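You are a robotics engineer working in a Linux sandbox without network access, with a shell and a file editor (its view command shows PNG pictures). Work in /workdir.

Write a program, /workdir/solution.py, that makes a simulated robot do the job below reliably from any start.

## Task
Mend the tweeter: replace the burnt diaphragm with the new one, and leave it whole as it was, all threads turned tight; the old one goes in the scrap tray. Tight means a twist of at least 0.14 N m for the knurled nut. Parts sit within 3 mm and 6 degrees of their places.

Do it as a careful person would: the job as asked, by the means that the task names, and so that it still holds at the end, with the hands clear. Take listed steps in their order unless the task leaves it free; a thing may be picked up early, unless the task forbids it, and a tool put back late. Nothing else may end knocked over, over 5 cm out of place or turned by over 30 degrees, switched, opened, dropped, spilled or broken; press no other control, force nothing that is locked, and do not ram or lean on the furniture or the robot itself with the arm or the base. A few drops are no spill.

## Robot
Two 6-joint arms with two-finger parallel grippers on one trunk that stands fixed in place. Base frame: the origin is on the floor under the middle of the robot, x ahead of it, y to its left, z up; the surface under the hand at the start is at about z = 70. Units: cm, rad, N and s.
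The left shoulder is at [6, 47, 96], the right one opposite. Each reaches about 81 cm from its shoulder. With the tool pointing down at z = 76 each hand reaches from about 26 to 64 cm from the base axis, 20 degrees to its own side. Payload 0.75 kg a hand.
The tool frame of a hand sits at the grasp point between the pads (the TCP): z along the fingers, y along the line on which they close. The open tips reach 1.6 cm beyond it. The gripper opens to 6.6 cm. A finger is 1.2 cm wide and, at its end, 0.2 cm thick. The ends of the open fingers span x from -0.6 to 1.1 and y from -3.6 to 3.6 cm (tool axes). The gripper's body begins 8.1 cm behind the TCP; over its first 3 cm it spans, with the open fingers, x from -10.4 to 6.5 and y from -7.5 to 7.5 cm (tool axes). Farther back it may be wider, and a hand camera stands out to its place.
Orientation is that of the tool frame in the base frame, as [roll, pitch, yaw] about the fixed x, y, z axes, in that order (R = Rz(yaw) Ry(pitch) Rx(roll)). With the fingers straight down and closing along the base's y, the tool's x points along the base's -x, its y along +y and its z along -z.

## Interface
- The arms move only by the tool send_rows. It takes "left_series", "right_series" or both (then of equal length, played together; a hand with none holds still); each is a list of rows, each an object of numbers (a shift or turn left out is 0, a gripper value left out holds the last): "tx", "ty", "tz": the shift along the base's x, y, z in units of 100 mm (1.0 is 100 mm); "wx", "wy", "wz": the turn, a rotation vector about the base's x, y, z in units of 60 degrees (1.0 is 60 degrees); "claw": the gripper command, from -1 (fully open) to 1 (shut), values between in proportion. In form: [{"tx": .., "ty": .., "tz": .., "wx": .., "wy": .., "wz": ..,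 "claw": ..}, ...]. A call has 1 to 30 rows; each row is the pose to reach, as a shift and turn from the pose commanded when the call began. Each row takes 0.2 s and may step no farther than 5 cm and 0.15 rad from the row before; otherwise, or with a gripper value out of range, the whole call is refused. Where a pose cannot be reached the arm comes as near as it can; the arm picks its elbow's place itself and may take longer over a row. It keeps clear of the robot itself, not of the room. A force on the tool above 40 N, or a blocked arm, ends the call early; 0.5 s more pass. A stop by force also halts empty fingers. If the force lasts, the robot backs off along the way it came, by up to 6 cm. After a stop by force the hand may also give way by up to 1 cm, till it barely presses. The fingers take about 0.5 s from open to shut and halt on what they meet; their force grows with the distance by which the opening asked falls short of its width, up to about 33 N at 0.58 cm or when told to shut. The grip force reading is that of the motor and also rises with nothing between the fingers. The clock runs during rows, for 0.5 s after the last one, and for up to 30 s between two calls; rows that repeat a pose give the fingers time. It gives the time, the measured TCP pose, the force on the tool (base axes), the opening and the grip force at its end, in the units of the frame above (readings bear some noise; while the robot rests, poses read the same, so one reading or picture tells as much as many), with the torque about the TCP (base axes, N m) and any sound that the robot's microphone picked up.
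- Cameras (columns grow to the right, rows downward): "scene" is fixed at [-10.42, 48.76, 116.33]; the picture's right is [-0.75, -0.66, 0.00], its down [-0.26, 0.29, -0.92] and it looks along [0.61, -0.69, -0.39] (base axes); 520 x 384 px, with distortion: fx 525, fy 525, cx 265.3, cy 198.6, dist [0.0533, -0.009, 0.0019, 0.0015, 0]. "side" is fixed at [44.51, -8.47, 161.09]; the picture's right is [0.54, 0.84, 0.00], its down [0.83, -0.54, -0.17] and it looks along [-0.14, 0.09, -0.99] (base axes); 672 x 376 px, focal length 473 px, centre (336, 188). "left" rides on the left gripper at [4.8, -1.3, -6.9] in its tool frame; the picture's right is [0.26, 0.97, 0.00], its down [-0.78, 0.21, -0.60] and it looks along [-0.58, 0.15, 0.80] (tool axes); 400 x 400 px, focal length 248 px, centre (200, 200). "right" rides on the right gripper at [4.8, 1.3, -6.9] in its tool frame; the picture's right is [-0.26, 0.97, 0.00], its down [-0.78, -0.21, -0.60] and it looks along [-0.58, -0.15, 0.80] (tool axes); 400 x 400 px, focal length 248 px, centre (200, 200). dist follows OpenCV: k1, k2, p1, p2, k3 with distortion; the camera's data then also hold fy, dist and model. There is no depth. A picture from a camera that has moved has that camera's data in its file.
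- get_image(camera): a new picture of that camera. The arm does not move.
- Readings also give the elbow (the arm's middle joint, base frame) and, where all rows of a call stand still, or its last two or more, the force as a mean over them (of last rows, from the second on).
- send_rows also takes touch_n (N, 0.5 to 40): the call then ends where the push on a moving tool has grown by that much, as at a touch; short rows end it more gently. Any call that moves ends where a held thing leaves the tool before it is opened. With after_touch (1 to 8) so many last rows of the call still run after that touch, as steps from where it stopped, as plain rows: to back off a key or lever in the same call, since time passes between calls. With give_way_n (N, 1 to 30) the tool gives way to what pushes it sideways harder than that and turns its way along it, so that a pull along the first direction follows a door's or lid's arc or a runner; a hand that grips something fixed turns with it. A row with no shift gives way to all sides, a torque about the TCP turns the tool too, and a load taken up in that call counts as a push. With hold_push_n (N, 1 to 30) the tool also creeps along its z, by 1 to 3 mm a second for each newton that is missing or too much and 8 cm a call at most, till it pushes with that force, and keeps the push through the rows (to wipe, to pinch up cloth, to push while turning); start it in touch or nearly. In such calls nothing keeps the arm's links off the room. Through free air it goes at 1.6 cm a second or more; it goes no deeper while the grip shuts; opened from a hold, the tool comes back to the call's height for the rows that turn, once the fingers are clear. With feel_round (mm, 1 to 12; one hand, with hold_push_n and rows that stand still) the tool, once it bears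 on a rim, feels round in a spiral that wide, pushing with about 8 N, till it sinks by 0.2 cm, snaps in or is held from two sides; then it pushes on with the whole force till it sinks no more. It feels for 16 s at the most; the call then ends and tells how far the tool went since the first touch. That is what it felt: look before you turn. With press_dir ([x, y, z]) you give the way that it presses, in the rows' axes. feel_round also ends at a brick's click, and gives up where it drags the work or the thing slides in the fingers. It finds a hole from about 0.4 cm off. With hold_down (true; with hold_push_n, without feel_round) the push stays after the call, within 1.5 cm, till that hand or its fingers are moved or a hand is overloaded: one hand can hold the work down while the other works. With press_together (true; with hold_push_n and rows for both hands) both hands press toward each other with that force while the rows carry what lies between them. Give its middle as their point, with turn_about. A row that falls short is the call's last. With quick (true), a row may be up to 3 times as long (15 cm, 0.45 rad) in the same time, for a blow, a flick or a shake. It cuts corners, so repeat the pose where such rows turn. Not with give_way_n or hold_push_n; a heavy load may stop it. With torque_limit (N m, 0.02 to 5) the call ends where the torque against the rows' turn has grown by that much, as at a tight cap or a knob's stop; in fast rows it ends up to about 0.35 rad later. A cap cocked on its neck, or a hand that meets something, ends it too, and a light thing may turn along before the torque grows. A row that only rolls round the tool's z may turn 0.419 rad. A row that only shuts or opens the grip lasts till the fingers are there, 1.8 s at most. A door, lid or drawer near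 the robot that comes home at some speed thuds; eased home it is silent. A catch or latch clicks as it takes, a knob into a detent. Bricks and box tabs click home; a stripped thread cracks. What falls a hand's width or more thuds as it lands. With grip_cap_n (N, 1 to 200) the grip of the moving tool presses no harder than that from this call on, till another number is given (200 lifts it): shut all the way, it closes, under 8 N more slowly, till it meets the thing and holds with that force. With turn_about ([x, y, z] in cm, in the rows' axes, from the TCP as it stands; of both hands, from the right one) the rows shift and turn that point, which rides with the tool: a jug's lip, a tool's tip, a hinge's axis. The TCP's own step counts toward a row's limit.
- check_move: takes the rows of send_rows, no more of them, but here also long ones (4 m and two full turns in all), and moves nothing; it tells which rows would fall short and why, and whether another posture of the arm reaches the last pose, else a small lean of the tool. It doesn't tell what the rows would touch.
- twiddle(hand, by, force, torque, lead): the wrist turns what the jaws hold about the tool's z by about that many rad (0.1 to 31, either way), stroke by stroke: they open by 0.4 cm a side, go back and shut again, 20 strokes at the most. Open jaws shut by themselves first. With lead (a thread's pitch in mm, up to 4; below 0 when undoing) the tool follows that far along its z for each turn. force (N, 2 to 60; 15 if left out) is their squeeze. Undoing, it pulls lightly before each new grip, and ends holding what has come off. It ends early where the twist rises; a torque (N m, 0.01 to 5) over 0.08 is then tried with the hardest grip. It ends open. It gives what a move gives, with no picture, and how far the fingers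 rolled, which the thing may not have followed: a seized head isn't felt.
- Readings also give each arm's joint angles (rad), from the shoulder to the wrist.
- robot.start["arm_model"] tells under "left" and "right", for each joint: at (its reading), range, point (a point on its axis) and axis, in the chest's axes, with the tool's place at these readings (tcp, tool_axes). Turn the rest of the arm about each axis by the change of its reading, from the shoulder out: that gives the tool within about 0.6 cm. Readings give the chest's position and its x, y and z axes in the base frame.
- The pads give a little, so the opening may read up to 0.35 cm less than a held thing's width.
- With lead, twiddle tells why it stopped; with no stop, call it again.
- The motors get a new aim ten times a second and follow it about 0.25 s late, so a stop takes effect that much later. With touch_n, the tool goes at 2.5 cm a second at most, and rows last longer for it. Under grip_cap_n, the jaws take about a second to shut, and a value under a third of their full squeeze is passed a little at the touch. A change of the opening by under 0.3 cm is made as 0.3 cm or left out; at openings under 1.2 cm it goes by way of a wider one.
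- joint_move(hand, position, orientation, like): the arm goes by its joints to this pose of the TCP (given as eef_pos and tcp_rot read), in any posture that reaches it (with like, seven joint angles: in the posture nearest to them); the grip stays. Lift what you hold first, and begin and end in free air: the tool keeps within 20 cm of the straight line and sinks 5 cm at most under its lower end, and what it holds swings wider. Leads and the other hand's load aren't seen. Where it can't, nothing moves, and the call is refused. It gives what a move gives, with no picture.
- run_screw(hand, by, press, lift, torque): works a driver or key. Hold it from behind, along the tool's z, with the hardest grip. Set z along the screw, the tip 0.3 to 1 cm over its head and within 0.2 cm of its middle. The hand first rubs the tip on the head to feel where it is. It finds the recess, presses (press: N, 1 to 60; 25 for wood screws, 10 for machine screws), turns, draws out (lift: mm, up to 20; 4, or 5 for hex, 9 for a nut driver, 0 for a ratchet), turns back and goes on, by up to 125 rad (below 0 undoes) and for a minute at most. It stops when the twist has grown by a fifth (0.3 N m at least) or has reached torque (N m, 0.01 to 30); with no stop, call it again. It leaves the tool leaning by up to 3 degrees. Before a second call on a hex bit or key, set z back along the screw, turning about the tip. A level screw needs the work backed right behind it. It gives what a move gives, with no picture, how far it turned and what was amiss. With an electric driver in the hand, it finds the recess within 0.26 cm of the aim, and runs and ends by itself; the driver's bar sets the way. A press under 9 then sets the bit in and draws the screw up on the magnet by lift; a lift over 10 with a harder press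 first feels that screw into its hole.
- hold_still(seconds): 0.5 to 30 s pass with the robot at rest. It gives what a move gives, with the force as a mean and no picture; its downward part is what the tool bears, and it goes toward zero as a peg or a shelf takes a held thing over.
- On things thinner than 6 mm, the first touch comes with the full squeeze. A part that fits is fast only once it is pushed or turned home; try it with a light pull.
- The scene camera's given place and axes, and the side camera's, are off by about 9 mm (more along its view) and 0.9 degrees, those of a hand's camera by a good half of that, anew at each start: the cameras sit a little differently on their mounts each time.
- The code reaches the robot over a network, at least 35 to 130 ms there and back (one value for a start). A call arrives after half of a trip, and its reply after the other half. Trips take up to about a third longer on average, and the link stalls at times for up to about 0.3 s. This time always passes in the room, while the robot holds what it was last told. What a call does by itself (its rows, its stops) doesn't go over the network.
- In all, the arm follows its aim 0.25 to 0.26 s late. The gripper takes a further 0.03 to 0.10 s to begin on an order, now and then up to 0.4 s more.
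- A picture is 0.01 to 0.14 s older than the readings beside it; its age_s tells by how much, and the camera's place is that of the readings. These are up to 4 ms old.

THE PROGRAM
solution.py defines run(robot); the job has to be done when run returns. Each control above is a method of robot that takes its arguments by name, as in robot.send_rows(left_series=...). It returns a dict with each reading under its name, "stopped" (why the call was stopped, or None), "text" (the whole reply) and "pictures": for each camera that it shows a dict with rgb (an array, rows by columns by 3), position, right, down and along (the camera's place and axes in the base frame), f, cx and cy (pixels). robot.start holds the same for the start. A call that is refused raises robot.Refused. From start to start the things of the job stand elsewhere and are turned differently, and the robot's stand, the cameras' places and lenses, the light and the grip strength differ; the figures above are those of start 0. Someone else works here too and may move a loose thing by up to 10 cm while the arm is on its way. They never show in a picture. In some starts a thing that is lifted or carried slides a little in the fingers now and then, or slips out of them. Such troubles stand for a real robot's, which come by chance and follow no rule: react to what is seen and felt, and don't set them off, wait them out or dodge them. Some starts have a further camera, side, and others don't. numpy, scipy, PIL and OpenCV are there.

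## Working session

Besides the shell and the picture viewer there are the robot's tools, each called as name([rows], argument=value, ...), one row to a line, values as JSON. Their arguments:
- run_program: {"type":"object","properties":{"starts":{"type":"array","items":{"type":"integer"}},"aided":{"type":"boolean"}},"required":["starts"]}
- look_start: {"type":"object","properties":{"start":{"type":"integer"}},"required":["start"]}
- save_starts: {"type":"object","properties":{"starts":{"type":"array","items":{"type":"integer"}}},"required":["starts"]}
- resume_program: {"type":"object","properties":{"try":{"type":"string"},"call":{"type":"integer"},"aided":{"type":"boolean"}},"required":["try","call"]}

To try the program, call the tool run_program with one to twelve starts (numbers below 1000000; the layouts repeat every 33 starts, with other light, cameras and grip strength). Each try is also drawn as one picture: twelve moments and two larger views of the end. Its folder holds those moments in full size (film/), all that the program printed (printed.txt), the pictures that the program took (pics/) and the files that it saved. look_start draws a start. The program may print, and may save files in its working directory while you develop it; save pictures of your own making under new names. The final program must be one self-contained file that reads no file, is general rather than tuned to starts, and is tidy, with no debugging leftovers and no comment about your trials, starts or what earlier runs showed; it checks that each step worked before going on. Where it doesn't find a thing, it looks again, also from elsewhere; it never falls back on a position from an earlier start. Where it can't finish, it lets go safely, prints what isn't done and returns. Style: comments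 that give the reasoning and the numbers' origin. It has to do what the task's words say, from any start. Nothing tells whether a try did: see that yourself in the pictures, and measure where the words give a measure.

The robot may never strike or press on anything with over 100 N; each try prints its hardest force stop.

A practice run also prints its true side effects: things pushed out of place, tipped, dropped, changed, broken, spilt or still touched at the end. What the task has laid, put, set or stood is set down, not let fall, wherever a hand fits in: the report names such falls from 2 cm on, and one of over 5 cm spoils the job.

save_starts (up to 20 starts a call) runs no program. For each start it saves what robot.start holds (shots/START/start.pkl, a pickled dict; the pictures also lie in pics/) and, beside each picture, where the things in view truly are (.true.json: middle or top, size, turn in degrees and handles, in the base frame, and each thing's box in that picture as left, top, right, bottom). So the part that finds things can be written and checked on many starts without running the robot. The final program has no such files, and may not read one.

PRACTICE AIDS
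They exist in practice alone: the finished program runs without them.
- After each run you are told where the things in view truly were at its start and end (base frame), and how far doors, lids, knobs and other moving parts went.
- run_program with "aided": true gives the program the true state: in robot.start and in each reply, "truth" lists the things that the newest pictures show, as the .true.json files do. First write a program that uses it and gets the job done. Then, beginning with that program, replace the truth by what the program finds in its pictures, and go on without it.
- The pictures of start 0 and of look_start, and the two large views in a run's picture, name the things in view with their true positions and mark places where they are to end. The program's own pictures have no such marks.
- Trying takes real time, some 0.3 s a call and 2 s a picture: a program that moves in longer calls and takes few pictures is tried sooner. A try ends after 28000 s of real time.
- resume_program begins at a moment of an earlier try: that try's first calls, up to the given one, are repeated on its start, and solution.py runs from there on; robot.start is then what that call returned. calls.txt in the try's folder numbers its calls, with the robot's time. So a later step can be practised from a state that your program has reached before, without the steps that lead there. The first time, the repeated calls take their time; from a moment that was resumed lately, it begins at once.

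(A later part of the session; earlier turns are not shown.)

run_program(starts=[5018,5052,5088,5122,5159,5195,5230,5266,5302,5339,5374,5410])

```text
start 5018: the program ran to its end; ended at 702 s after 448 calls; force stops 0; side effects: none; picture: runs/042_start5018/film.png
truly, at the start (base frame, cm): new diaphragm middle [39.2, -7.3, 72.0], turned -97.0 degrees; black back cover middle [43.5, 8.0, 76.0], turned -90.0 degrees; knurled nut middle [43.5, 11.0, 77.5], turned -90.0 degrees; knurled nut middle [43.5, 5.0, 77.5], turned -90.0 degrees; burnt diaphragm middle [43.5, 8.0, 75.2], turned -90.0 degrees; scrap top [44.5, 23.0, 71.6], turned -90.0 degrees; scrap tray middle [44.5, 23.0, 72.6], turned -90.0 degrees; driver magnet middle [43.5, 8.0, 74.6], turned -90.0 degrees; tweeter leaflet middle [61.0, 8.0, 84.5], turned -90.0 degrees; small yellow t-shirt middle [41.2, -32.1, 72.6], its own corners (two of the hem, then the upper outer ends) [[43.0, -32.9, 70.1], [39.6, -27.0, 70.1], [37.4, -23.4, 70.5], [47.8, -39.4, 70.1]], the middle of its top edge [41.1, -20.6, 70.1], 24% lying open; service board middle [51.0, 8.0, 71.0], turned -90.0 degrees
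truly, at the end (base frame, cm): new diaphragm middle [43.6, 7.9, 75.2], turned -91.0 degrees; black back cover middle [43.6, 7.9, 76.0], turned -91.0 degrees; knurled nut middle [43.6, 10.9, 77.5], turned -141.0 degrees; knurled nut middle [43.5, 4.9, 77.5], turned 163.0 degrees; burnt diaphragm middle [44.7, 22.9, 72.4], turned -90.0 degrees; scrap top [44.6, 22.9, 71.6], turned -90.0 degrees; small yellow t-shirt middle [41.2, -32.1, 72.6], its own corners (two of the hem, then the upper outer ends) [[43.0, -32.9, 70.1], [39.6, -27.0, 70.1], [37.4, -23.4, 70.5], [47.8, -39.4, 70.1]], the middle of its top edge [41.1, -20.6, 70.1], 24% lying open; scrap tray middle [44.6, 22.9, 72.6], turned -90.0 degrees; driver magnet middle [43.6, 7.9, 74.6], turned -91.0 degrees; service board middle [51.1, 7.9, 71.0], turned -90.0 degrees; tweeter leaflet middle [61.0, 7.9, 84.5], turned -90.0 degrees
The tweeter is mended, its nuts are tight and the burnt diaphragm is in the scrap tray.

start 5052: the program ran to its end; ended at 674 s after 410 calls; force stops 0; side effects: none; picture: runs/042_start5052/film.png
truly, at the start (base frame, cm): new diaphragm middle [41.7, -1.8, 72.0], turned -152.0 degrees; black back cover middle [43.5, 8.0, 76.0], turned -90.0 degrees; knurled nut middle [43.5, 11.0, 77.5], turned -90.0 degrees; knurled nut middle [43.5, 5.0, 77.5], turned -90.0 degrees; burnt diaphragm middle [43.5, 8.0, 75.2], turned -90.0 degrees; scrap top [44.5, 23.0, 71.6], turned -90.0 degrees; scrap tray middle [44.5, 23.0, 72.6], turned -90.0 degrees; driver magnet middle [43.5, 8.0, 74.6], turned -90.0 degrees; service board middle [51.0, 8.0, 71.0], turned -90.0 degrees; tweeter leaflet middle [61.0, 8.0, 84.5], turned -90.0 degrees; small yellow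 t-shirt middle [41.2, -32.1, 72.6], its own corners (two of the hem, then the upper outer ends) [[43.0, -32.9, 70.1], [39.6, -27.0, 70.1], [37.4, -23.4, 70.5], [47.8, -39.4, 70.1]], the middle of its top edge [41.1, -20.6, 70.1], 24% lying open
truly, at the end (base frame, cm): new diaphragm middle [43.5, 7.9, 75.2], turned 89.0 degrees; black back cover middle [43.6, 7.9, 76.0], turned -91.0 degrees; knurled nut middle [43.6, 11.0, 77.5], turned -144.0 degrees; knurled nut middle [43.5, 5.0, 77.5], turned 171.0 degrees; burnt diaphragm middle [44.7, 22.7, 72.4], turned -90.0 degrees; scrap top [44.5, 22.9, 71.6], turned -90.0 degrees; small yellow t-shirt middle [41.2, -32.1, 72.6], its own corners (two of the hem, then the upper outer ends) [[43.0, -32.9, 70.1], [39.6, -27.0, 70.1], [37.4, -23.4, 70.5], [47.8, -39.4, 70.1]], the middle of its top edge [41.1, -20.6, 70.1], 24% lying open; scrap tray middle [44.5, 22.9, 72.6], turned -90.0 degrees; driver magnet middle [43.5, 8.0, 74.6], turned -91.0 degrees; service board middle [51.0, 8.0, 71.0], turned -90.0 degrees; tweeter leaflet middle [61.0, 8.0, 84.5], turned -90.0 degrees
The tweeter is mended, its nuts are tight and the burnt diaphragm is in the scrap tray.

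start 5088: the program ran to its end; ended at 672 s after 419 calls; force stops 0; side effects: none; picture: runs/042_start5088/film.png
truly, at the start (base frame, cm): new diaphragm middle [37.1, -4.1, 72.0], turned 41.0 degrees; black back cover middle [38.5, 8.0, 76.0], turned -90.0 degrees; knurled nut middle [38.5, 11.0, 77.5], turned -90.0 degrees; knurled nut middle [38.5, 5.0, 77.5], turned -90.0 degrees; burnt diaphragm middle [38.5, 8.0, 75.2], turned -90.0 degrees; scrap top [39.5, 23.0, 71.6], turned -90.0 degrees; scrap tray middle [39.5, 23.0, 72.6], turned -90.0 degrees; driver magnet middle [38.5, 8.0, 74.6], turned -90.0 degrees; tweeter leaflet middle [56.0, 8.0, 84.5], turned -90.0 degrees; service board middle [46.0, 8.0, 71.0], turned -90.0 degrees; small yellow t-shirt middle [36.2, -32.1, 72.6], its own corners (two of the hem, then the upper outer ends) [[38.0, -32.9, 70.1], [34.6, -27.0, 70.1], [32.4, -23.4, 70.5], [42.8, -39.4, 70.1]], the middle of its top edge [36.1, -20.6, 70.1], 24% lying open
truly, at the end (base frame, cm): new diaphragm middle [38.6, 7.9, 75.2], turned 89.0 degrees; black back cover middle [38.6, 7.9, 76.0], turned -91.0 degrees; knurled nut middle [38.6, 11.0, 77.5], turned -159.0 degrees; knurled nut middle [38.5, 5.0, 77.5], turned -161.0 degrees; burnt diaphragm middle [39.8, 22.7, 72.4], turned 0.0 degrees; scrap top [39.6, 22.9, 71.6], turned -90.0 degrees; small yellow t-shirt middle [36.2, -32.1, 72.6], its own corners (two of the hem, then the upper outer ends) [[38.0, -32.9, 70.1], [34.6, -27.0, 70.1], [32.4, -23.4, 70.5], [42.8, -39.4, 70.1]], the middle of its top edge [36.1, -20.6, 70.1], 24% lying open; scrap tray middle [39.6, 22.9, 72.6], turned -90.0 degrees; driver magnet middle [38.5, 8.0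, 74.6], turned -91.0 degrees; tweeter leaflet middle [56.0, 8.0, 84.5], turned -90.0 degrees; service board middle [46.0, 8.0, 71.0], turned -90.0 degrees; paint brush middle [61.0, -28.0, 70.8], turned 5.0 degrees
The tweeter is mended, its nuts are tight and the burnt diaphragm is in the scrap tray.

start 5122: the program ran to its end; ended at 687 s after 407 calls; force stops 0; side effects: none; picture: runs/042_start5122/film.png
truly, at the start (base frame, cm): new diaphragm middle [29.9, -11.5, 72.0], turned -20.0 degrees; black back cover middle [33.5, -2.0, 76.0], turned -90.0 degrees; knurled nut middle [33.5, 1.0, 77.5], turned -90.0 degrees; knurled nut middle [33.5, -5.0, 77.5], turned -90.0 degrees; burnt diaphragm middle [33.5, -2.0, 75.2], turned -90.0 degrees; scrap top [34.5, 13.0, 71.6], turned -90.0 degrees; tweeter leaflet middle [51.0, -2.0, 84.5], turned -90.0 degrees; driver magnet middle [33.5, -2.0, 74.6], turned -90.0 degrees; service board middle [41.0, -2.0, 71.0], turned -90.0 degrees; scrap tray middle [34.5, 13.0, 72.6], turned -90.0 degrees; small yellow t-shirt middle [31.2, -42.1, 72.6], its own corners (two of the hem, then the upper outer ends) [[33.0, -42.9, 70.1], [29.6, -37.0, 70.1], [27.4, -33.4, 70.5], [37.8, -49.4, 70.1]], the middle of its top edge [31.1, -30.6, 70.1], 24% lying open
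truly, at the end (base frame, cm): new diaphragm middle [33.5, -1.9, 75.2], turned 89.0 degrees; black back cover middle [33.5, -2.0, 76.0], turned -91.0 degrees; knurled nut middle [33.6, 1.0, 77.5], turned -153.0 degrees; knurled nut middle [33.5, -5.0, 77.5], turned -170.0 degrees; burnt diaphragm middle [34.2, 12.8, 72.4], turned -89.0 degrees; scrap top [34.1, 13.0, 71.6], turned -90.0 degrees; small yellow t-shirt middle [31.2, -42.1, 72.6], its own corners (two of the hem, then the upper outer ends) [[33.0, -42.9, 70.1], [29.6, -37.0, 70.1], [27.4, -33.4, 70.5], [37.8, -49.4, 70.1]], the middle of its top edge [31.1, -30.6, 70.1], 24% lying open; scrap tray middle [34.1, 13.0, 72.6], turned -90.0 degrees; driver magnet middle [33.5, -2.0, 74.6], turned -91.0 degrees; paint brush middle [56.0, -38.0, 70.8], turned 5.0 degrees; tweeter leaflet middle [51.0, -2.0, 84.5], turned -90.0 degrees; service board middle [41.0, -2.0, 71.0], turned -90.0 degrees
The tweeter is mended, its nuts are tight and the burnt diaphragm is in the scrap tray.

start 5159: the program ran to its end; ended at 707 s after 441 calls; force stops 0; side effects: none; picture: runs/042_start5159/film.png
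truly, at the start (base frame, cm): new diaphragm middle [37.8, -17.5, 72.0], turned 151.0 degrees; black back cover middle [38.5, 3.0, 76.0], turned -90.0 degrees; knurled nut middle [38.5, 6.0, 77.5], turned -90.0 degrees; knurled nut middle [38.5, 0.0, 77.5], turned -90.0 degrees; burnt diaphragm middle [38.5, 3.0, 75.2], turned -90.0 degrees; scrap top [35.5, 15.2, 71.6], turned 171.0 degrees; scrap tray middle [35.5, 15.2, 72.6], turned 171.0 degrees; driver magnet middle [38.5, 3.0, 74.6], turned -90.0 degrees; tweeter leaflet middle [56.0, 3.0, 84.5], turned -90.0 degrees; service board middle [46.0, 3.0, 71.0], turned -90.0 degrees; small yellow t-shirt middle [36.2, -37.1, 72.6], its own corners (two of the hem, then the upper outer ends) [[38.0, -37.9, 70.1], [34.6, -32.1, 70.1], [32.4, -28.4, 70.5], [42.8, -44.4, 70.1]], the middle of its top edge [36.1, -25.6, 70.1], 24% lying open; paint brush middle [61.0, -33.0, 70.8], turned 5.0 degrees
truly, at the end (base frame, cm): new diaphragm middle [38.6, 3.1, 75.2], turned -90.0 degrees; black back cover middle [38.6, 3.0, 76.0], turned -90.0 degrees; knurled nut middle [38.6, 6.0, 77.5], turned -162.0 degrees; knurled nut middle [38.5, 0.0, 77.5], turned -148.0 degrees; burnt diaphragm middle [35.6, 14.7, 72.4], turned -8.0 degrees; scrap top [35.6, 14.7, 71.6], turned 172.0 degrees; small yellow t-shirt middle [36.2, -37.1, 72.6], its own corners (two of the hem, then the upper outer ends) [[38.0, -37.9, 70.1], [34.6, -32.1, 70.1], [32.4, -28.4, 70.5], [42.8, -44.4, 70.1]], the middle of its top edge [36.1, -25.6, 70.1], 24% lying open; scrap tray middle [35.6, 14.7, 72.6], turned 172.0 degrees; driver magnet middle [38.6, 3.0, 74.6], turned -90.0 degrees; tweeter leaflet middle [56.0, 3.0, 84.5], turned -90.0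 degrees; service board middle [46.0, 3.0, 71.0], turned -90.0 degrees; paint brush middle [61.0, -33.0, 70.8], turned 5.0 degrees
The tweeter is mended, its nuts are tight and the burnt diaphragm is in the scrap tray.

start 5195: the program ran to its end; ended at 772 s after 455 calls; force stops 0; side effects: none; picture: runs/042_start5195/film.png
truly, at the start (base frame, cm): new diaphragm middle [43.7, -19.2, 72.0], turned 16.0 degrees; black back cover middle [43.5, -2.0, 76.0], turned -90.0 degrees; knurled nut middle [43.5, 1.0, 77.5], turned -90.0 degrees; knurled nut middle [43.5, -5.0, 77.5], turned -90.0 degrees; burnt diaphragm middle [43.5, -2.0, 75.2], turned -90.0 degrees; scrap top [44.5, 13.0, 71.6], turned -90.0 degrees; scrap tray middle [44.5, 13.0, 72.6], turned -90.0 degrees; driver magnet middle [43.5, -2.0, 74.6], turned -90.0 degrees; tweeter leaflet middle [61.0, -2.0, 84.5], turned -90.0 degrees; service board middle [51.0, -2.0, 71.0], turned -90.0 degrees; small yellow t-shirt middle [41.2, -42.1, 72.6], its own corners (two of the hem, then the upper outer ends) [[43.0, -42.9, 70.1], [39.6, -37.1, 70.1], [37.4, -33.4, 70.5], [47.8, -49.4, 70.1]], the middle of its top edge [41.1, -30.6, 70.1], 24% lying open
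truly, at the end (base frame, cm): new diaphragm middle [43.6, -2.1, 75.2], turned 88.0 degrees; black back cover middle [43.6, -2.0, 76.0], turned -91.0 degrees; knurled nut middle [43.6, 1.0, 77.5], turned 162.0 degrees; knurled nut middle [43.5, -5.0, 77.5], turned -137.0 degrees; burnt diaphragm middle [44.6, 12.9, 72.4], turned 90.0 degrees; scrap top [44.5, 13.0, 71.6], turned -90.0 degrees; small yellow t-shirt middle [41.2, -42.1, 72.6], its own corners (two of the hem, then the upper outer ends) [[43.0, -42.9, 70.1], [39.6, -37.1, 70.1], [37.4, -33.4, 70.5], [47.8, -49.4, 70.1]], the middle of its top edge [41.1, -30.6, 70.1], 24% lying open; scrap tray middle [44.5, 13.0, 72.6], turned -90.0 degrees; driver magnet middle [43.5, -2.0, 74.6], turned -91.0 degrees; service board middle [51.0, -2.0, 71.0], turned -90.0 degrees
The tweeter is mended, its nuts are tight and the burnt diaphragm is in the scrap tray.

start 5230: the program ran to its end; ended at 725 s after 455 calls; force stops 0; side effects: none; picture: runs/042_start5230/film.png
truly, at the start (base frame, cm): new diaphragm middle [34.1, -17.8, 72.0], turned 37.0 degrees; black back cover middle [38.5, -2.0, 76.0], turned -90.0 degrees; knurled nut middle [38.5, 1.0, 77.5], turned -90.0 degrees; knurled nut middle [38.5, -5.0, 77.5], turned -90.0 degrees; burnt diaphragm middle [38.5, -2.0, 75.2], turned -90.0 degrees; scrap top [39.5, 13.0, 71.6], turned -90.0 degrees; driver magnet middle [38.5, -2.0, 74.6], turned -90.0 degrees; tweeter leaflet middle [56.0, -2.0, 84.5], turned -90.0 degrees; scrap tray middle [39.5, 13.0, 72.6], turned -90.0 degrees; service board middle [46.0, -2.0, 71.0], turned -90.0 degrees; small yellow t-shirt middle [36.2, -42.1, 72.6], its own corners (two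 of the hem, then the upper outer ends) [[38.0, -42.9, 70.1], [34.6, -37.1, 70.1], [32.4, -33.4, 70.5], [42.8, -49.4, 70.1]], the middle of its top edge [36.1, -30.6, 70.1], 24% lying open; paint brush middle [61.0, -38.0, 70.8], turned 5.0 degrees; sponge middle [73.3, -26.8, 71.6]
truly, at the end (base frame, cm): new diaphragm middle [38.5, -2.0, 75.2], turned 89.0 degrees; black back cover middle [38.5, -1.9, 76.0], turned -91.0 degrees; knurled nut middle [38.6, 1.0, 77.5], turned 174.0 degrees; knurled nut middle [38.4, -5.0, 77.5], turned -140.0 degrees; burnt diaphragm middle [39.5, 12.8, 72.4], turned 90.0 degrees; scrap top [39.6, 13.0, 71.6], turned -90.0 degrees; small yellow t-shirt middle [36.2, -42.1, 72.6], its own corners (two of the hem, then the upper outer ends) [[38.0, -42.9, 70.1], [34.6, -37.1, 70.1], [32.4, -33.4, 70.5], [42.8, -49.4, 70.1]], the middle of its top edge [36.1, -30.6, 70.1], 24% lying open; scrap tray middle [39.6, 13.0, 72.6], turned -90.0 degrees; driver magnet middle [38.5, -2.0, 74.6], turned -91.0 degrees; paint brush middle [61.0, -38.0, 70.8], turned 5.0 degrees; tweeter leaflet middle [56.0, -2.0, 84.5], turned -90.0 degrees; service board middle [46.0, -2.0, 71.0], turned -90.0 degrees
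Looking again: the new diaphragm has slipped out of the fingers.
Looking again: the left nut is not where it was.
The tweeter is mended, its nuts are tight and the burnt diaphragm is in the scrap tray.

start 5266: the program ran to its end; ended at 811 s after 502 calls; force stops 0; side effects: none; picture: runs/042_start5266/film.png
truly, at the start (base frame, cm): new diaphragm middle [41.6, -15.8, 72.0], turned -89.0 degrees; black back cover middle [43.5, 3.0, 76.0], turned -90.0 degrees; knurled nut middle [43.5, 6.0, 77.5], turned -90.0 degrees; knurled nut middle [43.5, 0.0, 77.5], turned -90.0 degrees; burnt diaphragm middle [43.5, 3.0, 75.2], turned -90.0 degrees; scrap top [44.5, 18.0, 71.6], turned -90.0 degrees; scrap tray middle [44.5, 18.0, 72.6], turned -90.0 degrees; driver magnet middle [43.5, 3.0, 74.6], turned -90.0 degrees; tweeter leaflet middle [61.0, 3.0, 84.5], turned -90.0 degrees; service board middle [51.0, 3.0, 71.0], turned -90.0 degrees; small yellow t-shirt middle [41.2, -37.1, 72.6], its own corners (two of the hem, then the upper outer ends) [[43.0, -37.9, 70.1], [39.6, -32.0, 70.1], [37.4, -28.4, 70.5], [47.8, -44.4, 70.1]], the middle of its top edge [41.1, -25.6, 70.1], 24% lying open
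truly, at the end (base frame, cm): new diaphragm middle [43.5, 2.9, 75.2], turned 89.0 degrees; black back cover middle [43.5, 2.9, 76.0], turned -91.0 degrees; knurled nut middle [43.6, 6.0, 77.5], turned 164.0 degrees; knurled nut middle [43.5, 0.0, 77.5], turned -128.0 degrees; burnt diaphragm middle [44.6, 17.9, 72.4], turned -180.0 degrees; scrap top [44.5, 18.0, 71.6], turned -90.0 degrees; small yellow t-shirt middle [41.2, -37.1, 72.6], its own corners (two of the hem, then the upper outer ends) [[43.0, -37.9, 70.1], [39.6, -32.0, 70.1], [37.4, -28.4, 70.5], [47.8, -44.4, 70.1]], the middle of its top edge [41.1, -25.6, 70.1], 24% lying open; scrap tray middle [44.5, 18.0, 72.6], turned -90.0 degrees; driver magnet middle [43.5, 3.0, 74.6], turned -91.0 degrees; service board middle [51.0, 3.0, 71.0], turned -90.0 degrees; tweeter leaflet middle [61.0, 3.0, 84.5], turned -90.0 degrees
The tweeter is mended, its nuts are tight and the burnt diaphragm is in the scrap tray.

start 5302: the program ran to its end; ended at 658 s after 397 calls; force stops 0; side effects: none; picture: runs/042_start5302/film.png
truly, at the start (base frame, cm): new diaphragm middle [33.2, -15.9, 72.0], turned -30.0 degrees; black back cover middle [33.5, 3.0, 76.0], turned -90.0 degrees; knurled nut middle [33.5, 6.0, 77.5], turned -90.0 degrees; knurled nut middle [33.5, 0.0, 77.5], turned -90.0 degrees; burnt diaphragm middle [33.5, 3.0, 75.2], turned -90.0 degrees; scrap top [34.5, 18.0, 71.6], turned -90.0 degrees; scrap tray middle [34.5, 18.0, 72.6], turned -90.0 degrees; tweeter leaflet middle [51.0, 3.0, 84.5], turned -90.0 degrees; driver magnet middle [33.5, 3.0, 74.6], turned -90.0 degrees; service board middle [41.0, 3.0, 71.0], turned -90.0 degrees; small yellow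 t-shirt middle [31.2, -37.1, 72.6], its own corners (two of the hem, then the upper outer ends) [[33.0, -37.9, 70.1], [29.6, -32.0, 70.1], [27.4, -28.4, 70.5], [37.8, -44.4, 70.1]], the middle of its top edge [31.1, -25.6, 70.1], 24% lying open
truly, at the end (base frame, cm): new diaphragm middle [33.5, 3.0, 75.2], turned -90.0 degrees; black back cover middle [33.4, 3.0, 76.0], turned -90.0 degrees; knurled nut middle [33.5, 6.1, 77.5], turned -159.0 degrees; knurled nut middle [33.5, 0.1, 77.5], turned -151.0 degrees; burnt diaphragm middle [34.6, 17.9, 72.4], turned -90.0 degrees; scrap top [34.5, 18.0, 71.6], turned -90.0 degrees; small yellow t-shirt middle [31.2, -37.1, 72.6], its own corners (two of the hem, then the upper outer ends) [[33.0, -37.9, 70.1], [29.6, -32.0, 70.1], [27.4, -28.4, 70.5], [37.8, -44.4, 70.1]], the middle of its top edge [31.1, -25.6, 70.1], 24% lying open; scrap tray middle [34.5, 18.0, 72.6], turned -90.0 degrees; driver magnet middle [33.5, 3.1, 74.6], turned -90.0 degrees; tweeter leaflet middle [51.0, 3.0, 84.5], turned -90.0 degrees; paint brush middle [56.0, -33.0, 70.8], turned 5.0 degrees; service board middle [41.0, 3.0, 71.0], turned -90.0 degrees
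The tweeter is mended, its nuts are tight and the burnt diaphragm is in the scrap tray.

start 5339: the program ran to its end; ended at 620 s after 399 calls; force stops 0; side effects: none; picture: runs/042_start5339/film.png
truly, at the start (base frame, cm): new diaphragm middle [31.9, -17.9, 72.0], turned -28.0 degrees; black back cover middle [33.5, -2.0, 76.0], turned -90.0 degrees; knurled nut middle [33.5, 1.0, 77.5], turned -90.0 degrees; knurled nut middle [33.5, -5.0, 77.5], turned -90.0 degrees; burnt diaphragm middle [33.5, -2.0, 75.2], turned -90.0 degrees; scrap top [34.5, 13.0, 71.6], turned -90.0 degrees; tweeter leaflet middle [51.0, -2.0, 84.5], turned -90.0 degrees; scrap tray middle [34.5, 13.0, 72.6], turned -90.0 degrees; driver magnet middle [33.5, -2.0, 74.6], turned -90.0 degrees; service board middle [41.0, -2.0, 71.0], turned -90.0 degrees; small yellow t-shirt middle [31.2, -42.1, 72.6], its own corners (two of the hem, then the upper outer ends) [[33.0, -42.9, 70.1], [29.6, -37.1, 70.1], [27.4, -33.4, 70.5], [37.8, -49.4, 70.1]], the middle of its top edge [31.1, -30.6, 70.1], 24% lying open; paint brush middle [56.0, -38.0, 70.8], turned 5.0 degrees
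truly, at the end (base frame, cm): new diaphragm middle [33.5, -2.0, 75.2], turned 89.0 degrees; black back cover middle [33.5, -1.9, 76.0], turned -91.0 degrees; knurled nut middle [33.6, 1.0, 77.5], turned -152.0 degrees; knurled nut middle [33.5, -5.0, 77.5], turned -149.0 degrees; burnt diaphragm middle [34.6, 12.6, 72.4], turned -90.0 degrees; scrap top [34.2, 13.0, 71.6], turned -90.0 degrees; small yellow t-shirt middle [31.2, -42.1, 72.6], its own corners (two of the hem, then the upper outer ends) [[33.0, -42.9, 70.1], [29.6, -37.1, 70.1], [27.4, -33.4, 70.5], [37.8, -49.4, 70.1]], the middle of its top edge [31.1, -30.6, 70.1], 24% lying open; scrap tray middle [34.2, 13.0, 72.6], turned -90.0 degrees; driver magnet middle [33.5, -2.0, 74.6], turned -91.0 degrees; paint brush middle [56.0, -38.0, 70.8], turned 5.0 degrees; tweeter leaflet middle [51.0, -2.0, 84.5], turned -90.0 degrees; service board middle [41.0, -2.0, 71.0], turned -90.0 degrees
The tweeter is mended, its nuts are tight and the burnt diaphragm is in the scrap tray.

start 5374: the program ran to its end; ended at 789 s after 499 calls; force stops 0; side effects: none; picture: runs/042_start5374/film.png
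truly, at the start (base frame, cm): new diaphragm middle [39.6, -7.8, 72.0], turned 7.0 degrees; black back cover middle [43.5, 3.0, 76.0], turned -90.0 degrees; knurled nut middle [43.5, 6.0, 77.5], turned -90.0 degrees; knurled nut middle [43.5, 0.0, 77.5], turned -90.0 degrees; burnt diaphragm middle [43.5, 3.0, 75.2], turned -90.0 degrees; scrap top [44.5, 18.0, 71.6], turned -90.0 degrees; scrap tray middle [44.5, 18.0, 72.6], turned -90.0 degrees; driver magnet middle [43.5, 3.0, 74.6], turned -90.0 degrees; tweeter leaflet middle [61.0, 3.0, 84.5], turned -90.0 degrees; service board middle [51.0, 3.0, 71.0], turned -90.0 degrees; small yellow t-shirt middle [41.2, -37.1, 72.6], its own corners (two of the hem, then the upper outer ends) [[43.0, -37.9, 70.1], [39.6, -32.0, 70.1], [37.4, -28.4, 70.5], [47.8, -44.4, 70.1]], the middle of its top edge [41.1, -25.6, 70.1], 24% lying open; paint brush middle [66.0, -33.0, 70.8], turned 5.0 degrees
truly, at the end (base frame, cm): new diaphragm middle [43.5, 2.9, 75.2], turned -91.0 degrees; black back cover middle [43.5, 3.0, 76.0], turned -91.0 degrees; knurled nut middle [43.6, 6.0, 77.5], turned -170.0 degrees; knurled nut middle [43.5, 0.0, 77.5], turned 157.0 degrees; burnt diaphragm middle [44.7, 17.8, 72.4], turned -180.0 degrees; scrap top [44.5, 18.0, 71.6], turned -90.0 degrees; small yellow t-shirt middle [41.2, -37.1, 72.6], its own corners (two of the hem, then the upper outer ends) [[43.0, -37.9, 70.1], [39.6, -32.0, 70.1], [37.4, -28.4, 70.5], [47.8, -44.4, 70.1]], the middle of its top edge [41.1, -25.6, 70.1], 24% lying open; scrap tray middle [44.5, 18.0, 72.6], turned -90.0 degrees; driver magnet middle [43.5, 3.0, 74.6], turned -91.0 degrees; service board middle [51.0, 3.0, 71.0], turned -90.0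 degrees
The tweeter is mended, its nuts are tight and the burnt diaphragm is in the scrap tray.

start 5410: the program ran to its end; ended at 787 s after 477 calls; force stops 0; side effects: none; picture: runs/042_start5410/film.png
truly, at the start (base frame, cm): new diaphragm middle [34.5, -0.3, 72.0], turned -87.0 degrees; black back cover middle [43.5, -2.0, 76.0], turned -90.0 degrees; knurled nut middle [43.5, 1.0, 77.5], turned -90.0 degrees; knurled nut middle [43.5, -5.0, 77.5], turned -90.0 degrees; burnt diaphragm middle [43.5, -2.0, 75.2], turned -90.0 degrees; scrap top [44.5, 13.0, 71.6], turned -90.0 degrees; scrap tray middle [44.5, 13.0, 72.6], turned -90.0 degrees; driver magnet middle [43.5, -2.0, 74.6], turned -90.0 degrees; tweeter leaflet middle [61.0, -2.0, 84.5], turned -90.0 degrees; service board middle [51.0, -2.0, 71.0], turned -90.0 degrees; small yellow t-shirt middle [41.2, -42.1, 72.6], its own corners (two of the hem, then the upper outer ends) [[43.0, -42.9, 70.1], [39.6, -37.1, 70.1], [37.4, -33.4, 70.5], [47.8, -49.4, 70.1]], the middle of its top edge [41.1, -30.6, 70.1], 24% lying open
truly, at the end (base frame, cm): new diaphragm middle [43.5, -2.1, 75.2], turned 89.0 degrees; black back cover middle [43.5, -2.1, 76.0], turned -91.0 degrees; knurled nut middle [43.6, 1.0, 77.5], turned -155.0 degrees; knurled nut middle [43.4, -5.0, 77.5], turned -136.0 degrees; burnt diaphragm middle [44.4, 13.0, 72.4], turned 0.0 degrees; scrap top [44.5, 13.4, 71.6], turned -90.0 degrees; small yellow t-shirt middle [41.2, -42.1, 72.6], its own corners (two of the hem, then the upper outer ends) [[43.0, -42.9, 70.1], [39.6, -37.1, 70.1], [37.4, -33.4, 70.5], [47.8, -49.4, 70.1]], the middle of its top edge [41.1, -30.6, 70.1],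 24% lying open; scrap tray middle [44.5, 13.4, 72.6], turned -90.0 degrees; driver magnet middle [43.5, -2.0, 74.6], turned -91.0 degrees; service board middle [51.0, -2.0, 71.0], turned -90.0 degrees; tweeter leaflet middle [61.0, -2.0, 84.5], turned -90.0 degrees
Looking again: the scrap tray is not where it was.
The tweeter is mended, its nuts are tight and the burnt diaphragm is in the scrap tray.
```

View /workdir/runs/042_start5230/film.png

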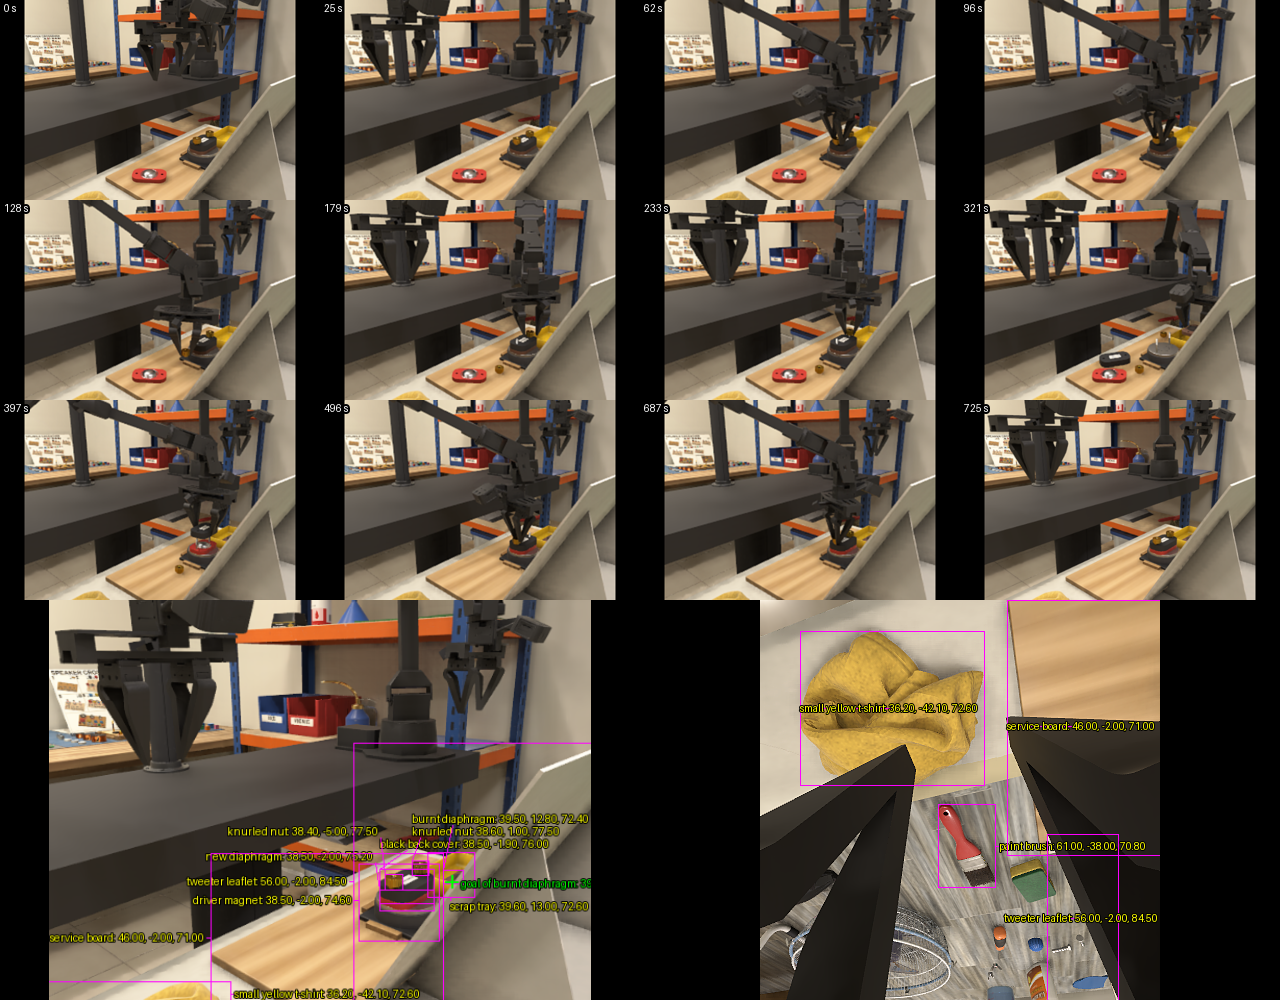

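```bash
cd /workdir && cmp solution.py runs/042_start5230/solution.py && echo "solution.py is the one that ran" && cp solution.py old/final_042.py && cp -r src old/src_042 && cat runs/042_start*/printed.txt | sort | uniq -c; grep -c "^import\|^from" solution.py; grep -n "pickle\|open(\|DEV\|truth" solution.py; echo checked
```

```text
solution.py is the one that ran
      1 Looking again: the left nut is not where it was.
      1 Looking again: the new diaphragm has slipped out of the fingers.
      1 Looking again: the scrap tray is not where it was.
     12 The tweeter is mended, its nuts are tight and the burnt diaphragm is in the scrap tray.
3
checked
```

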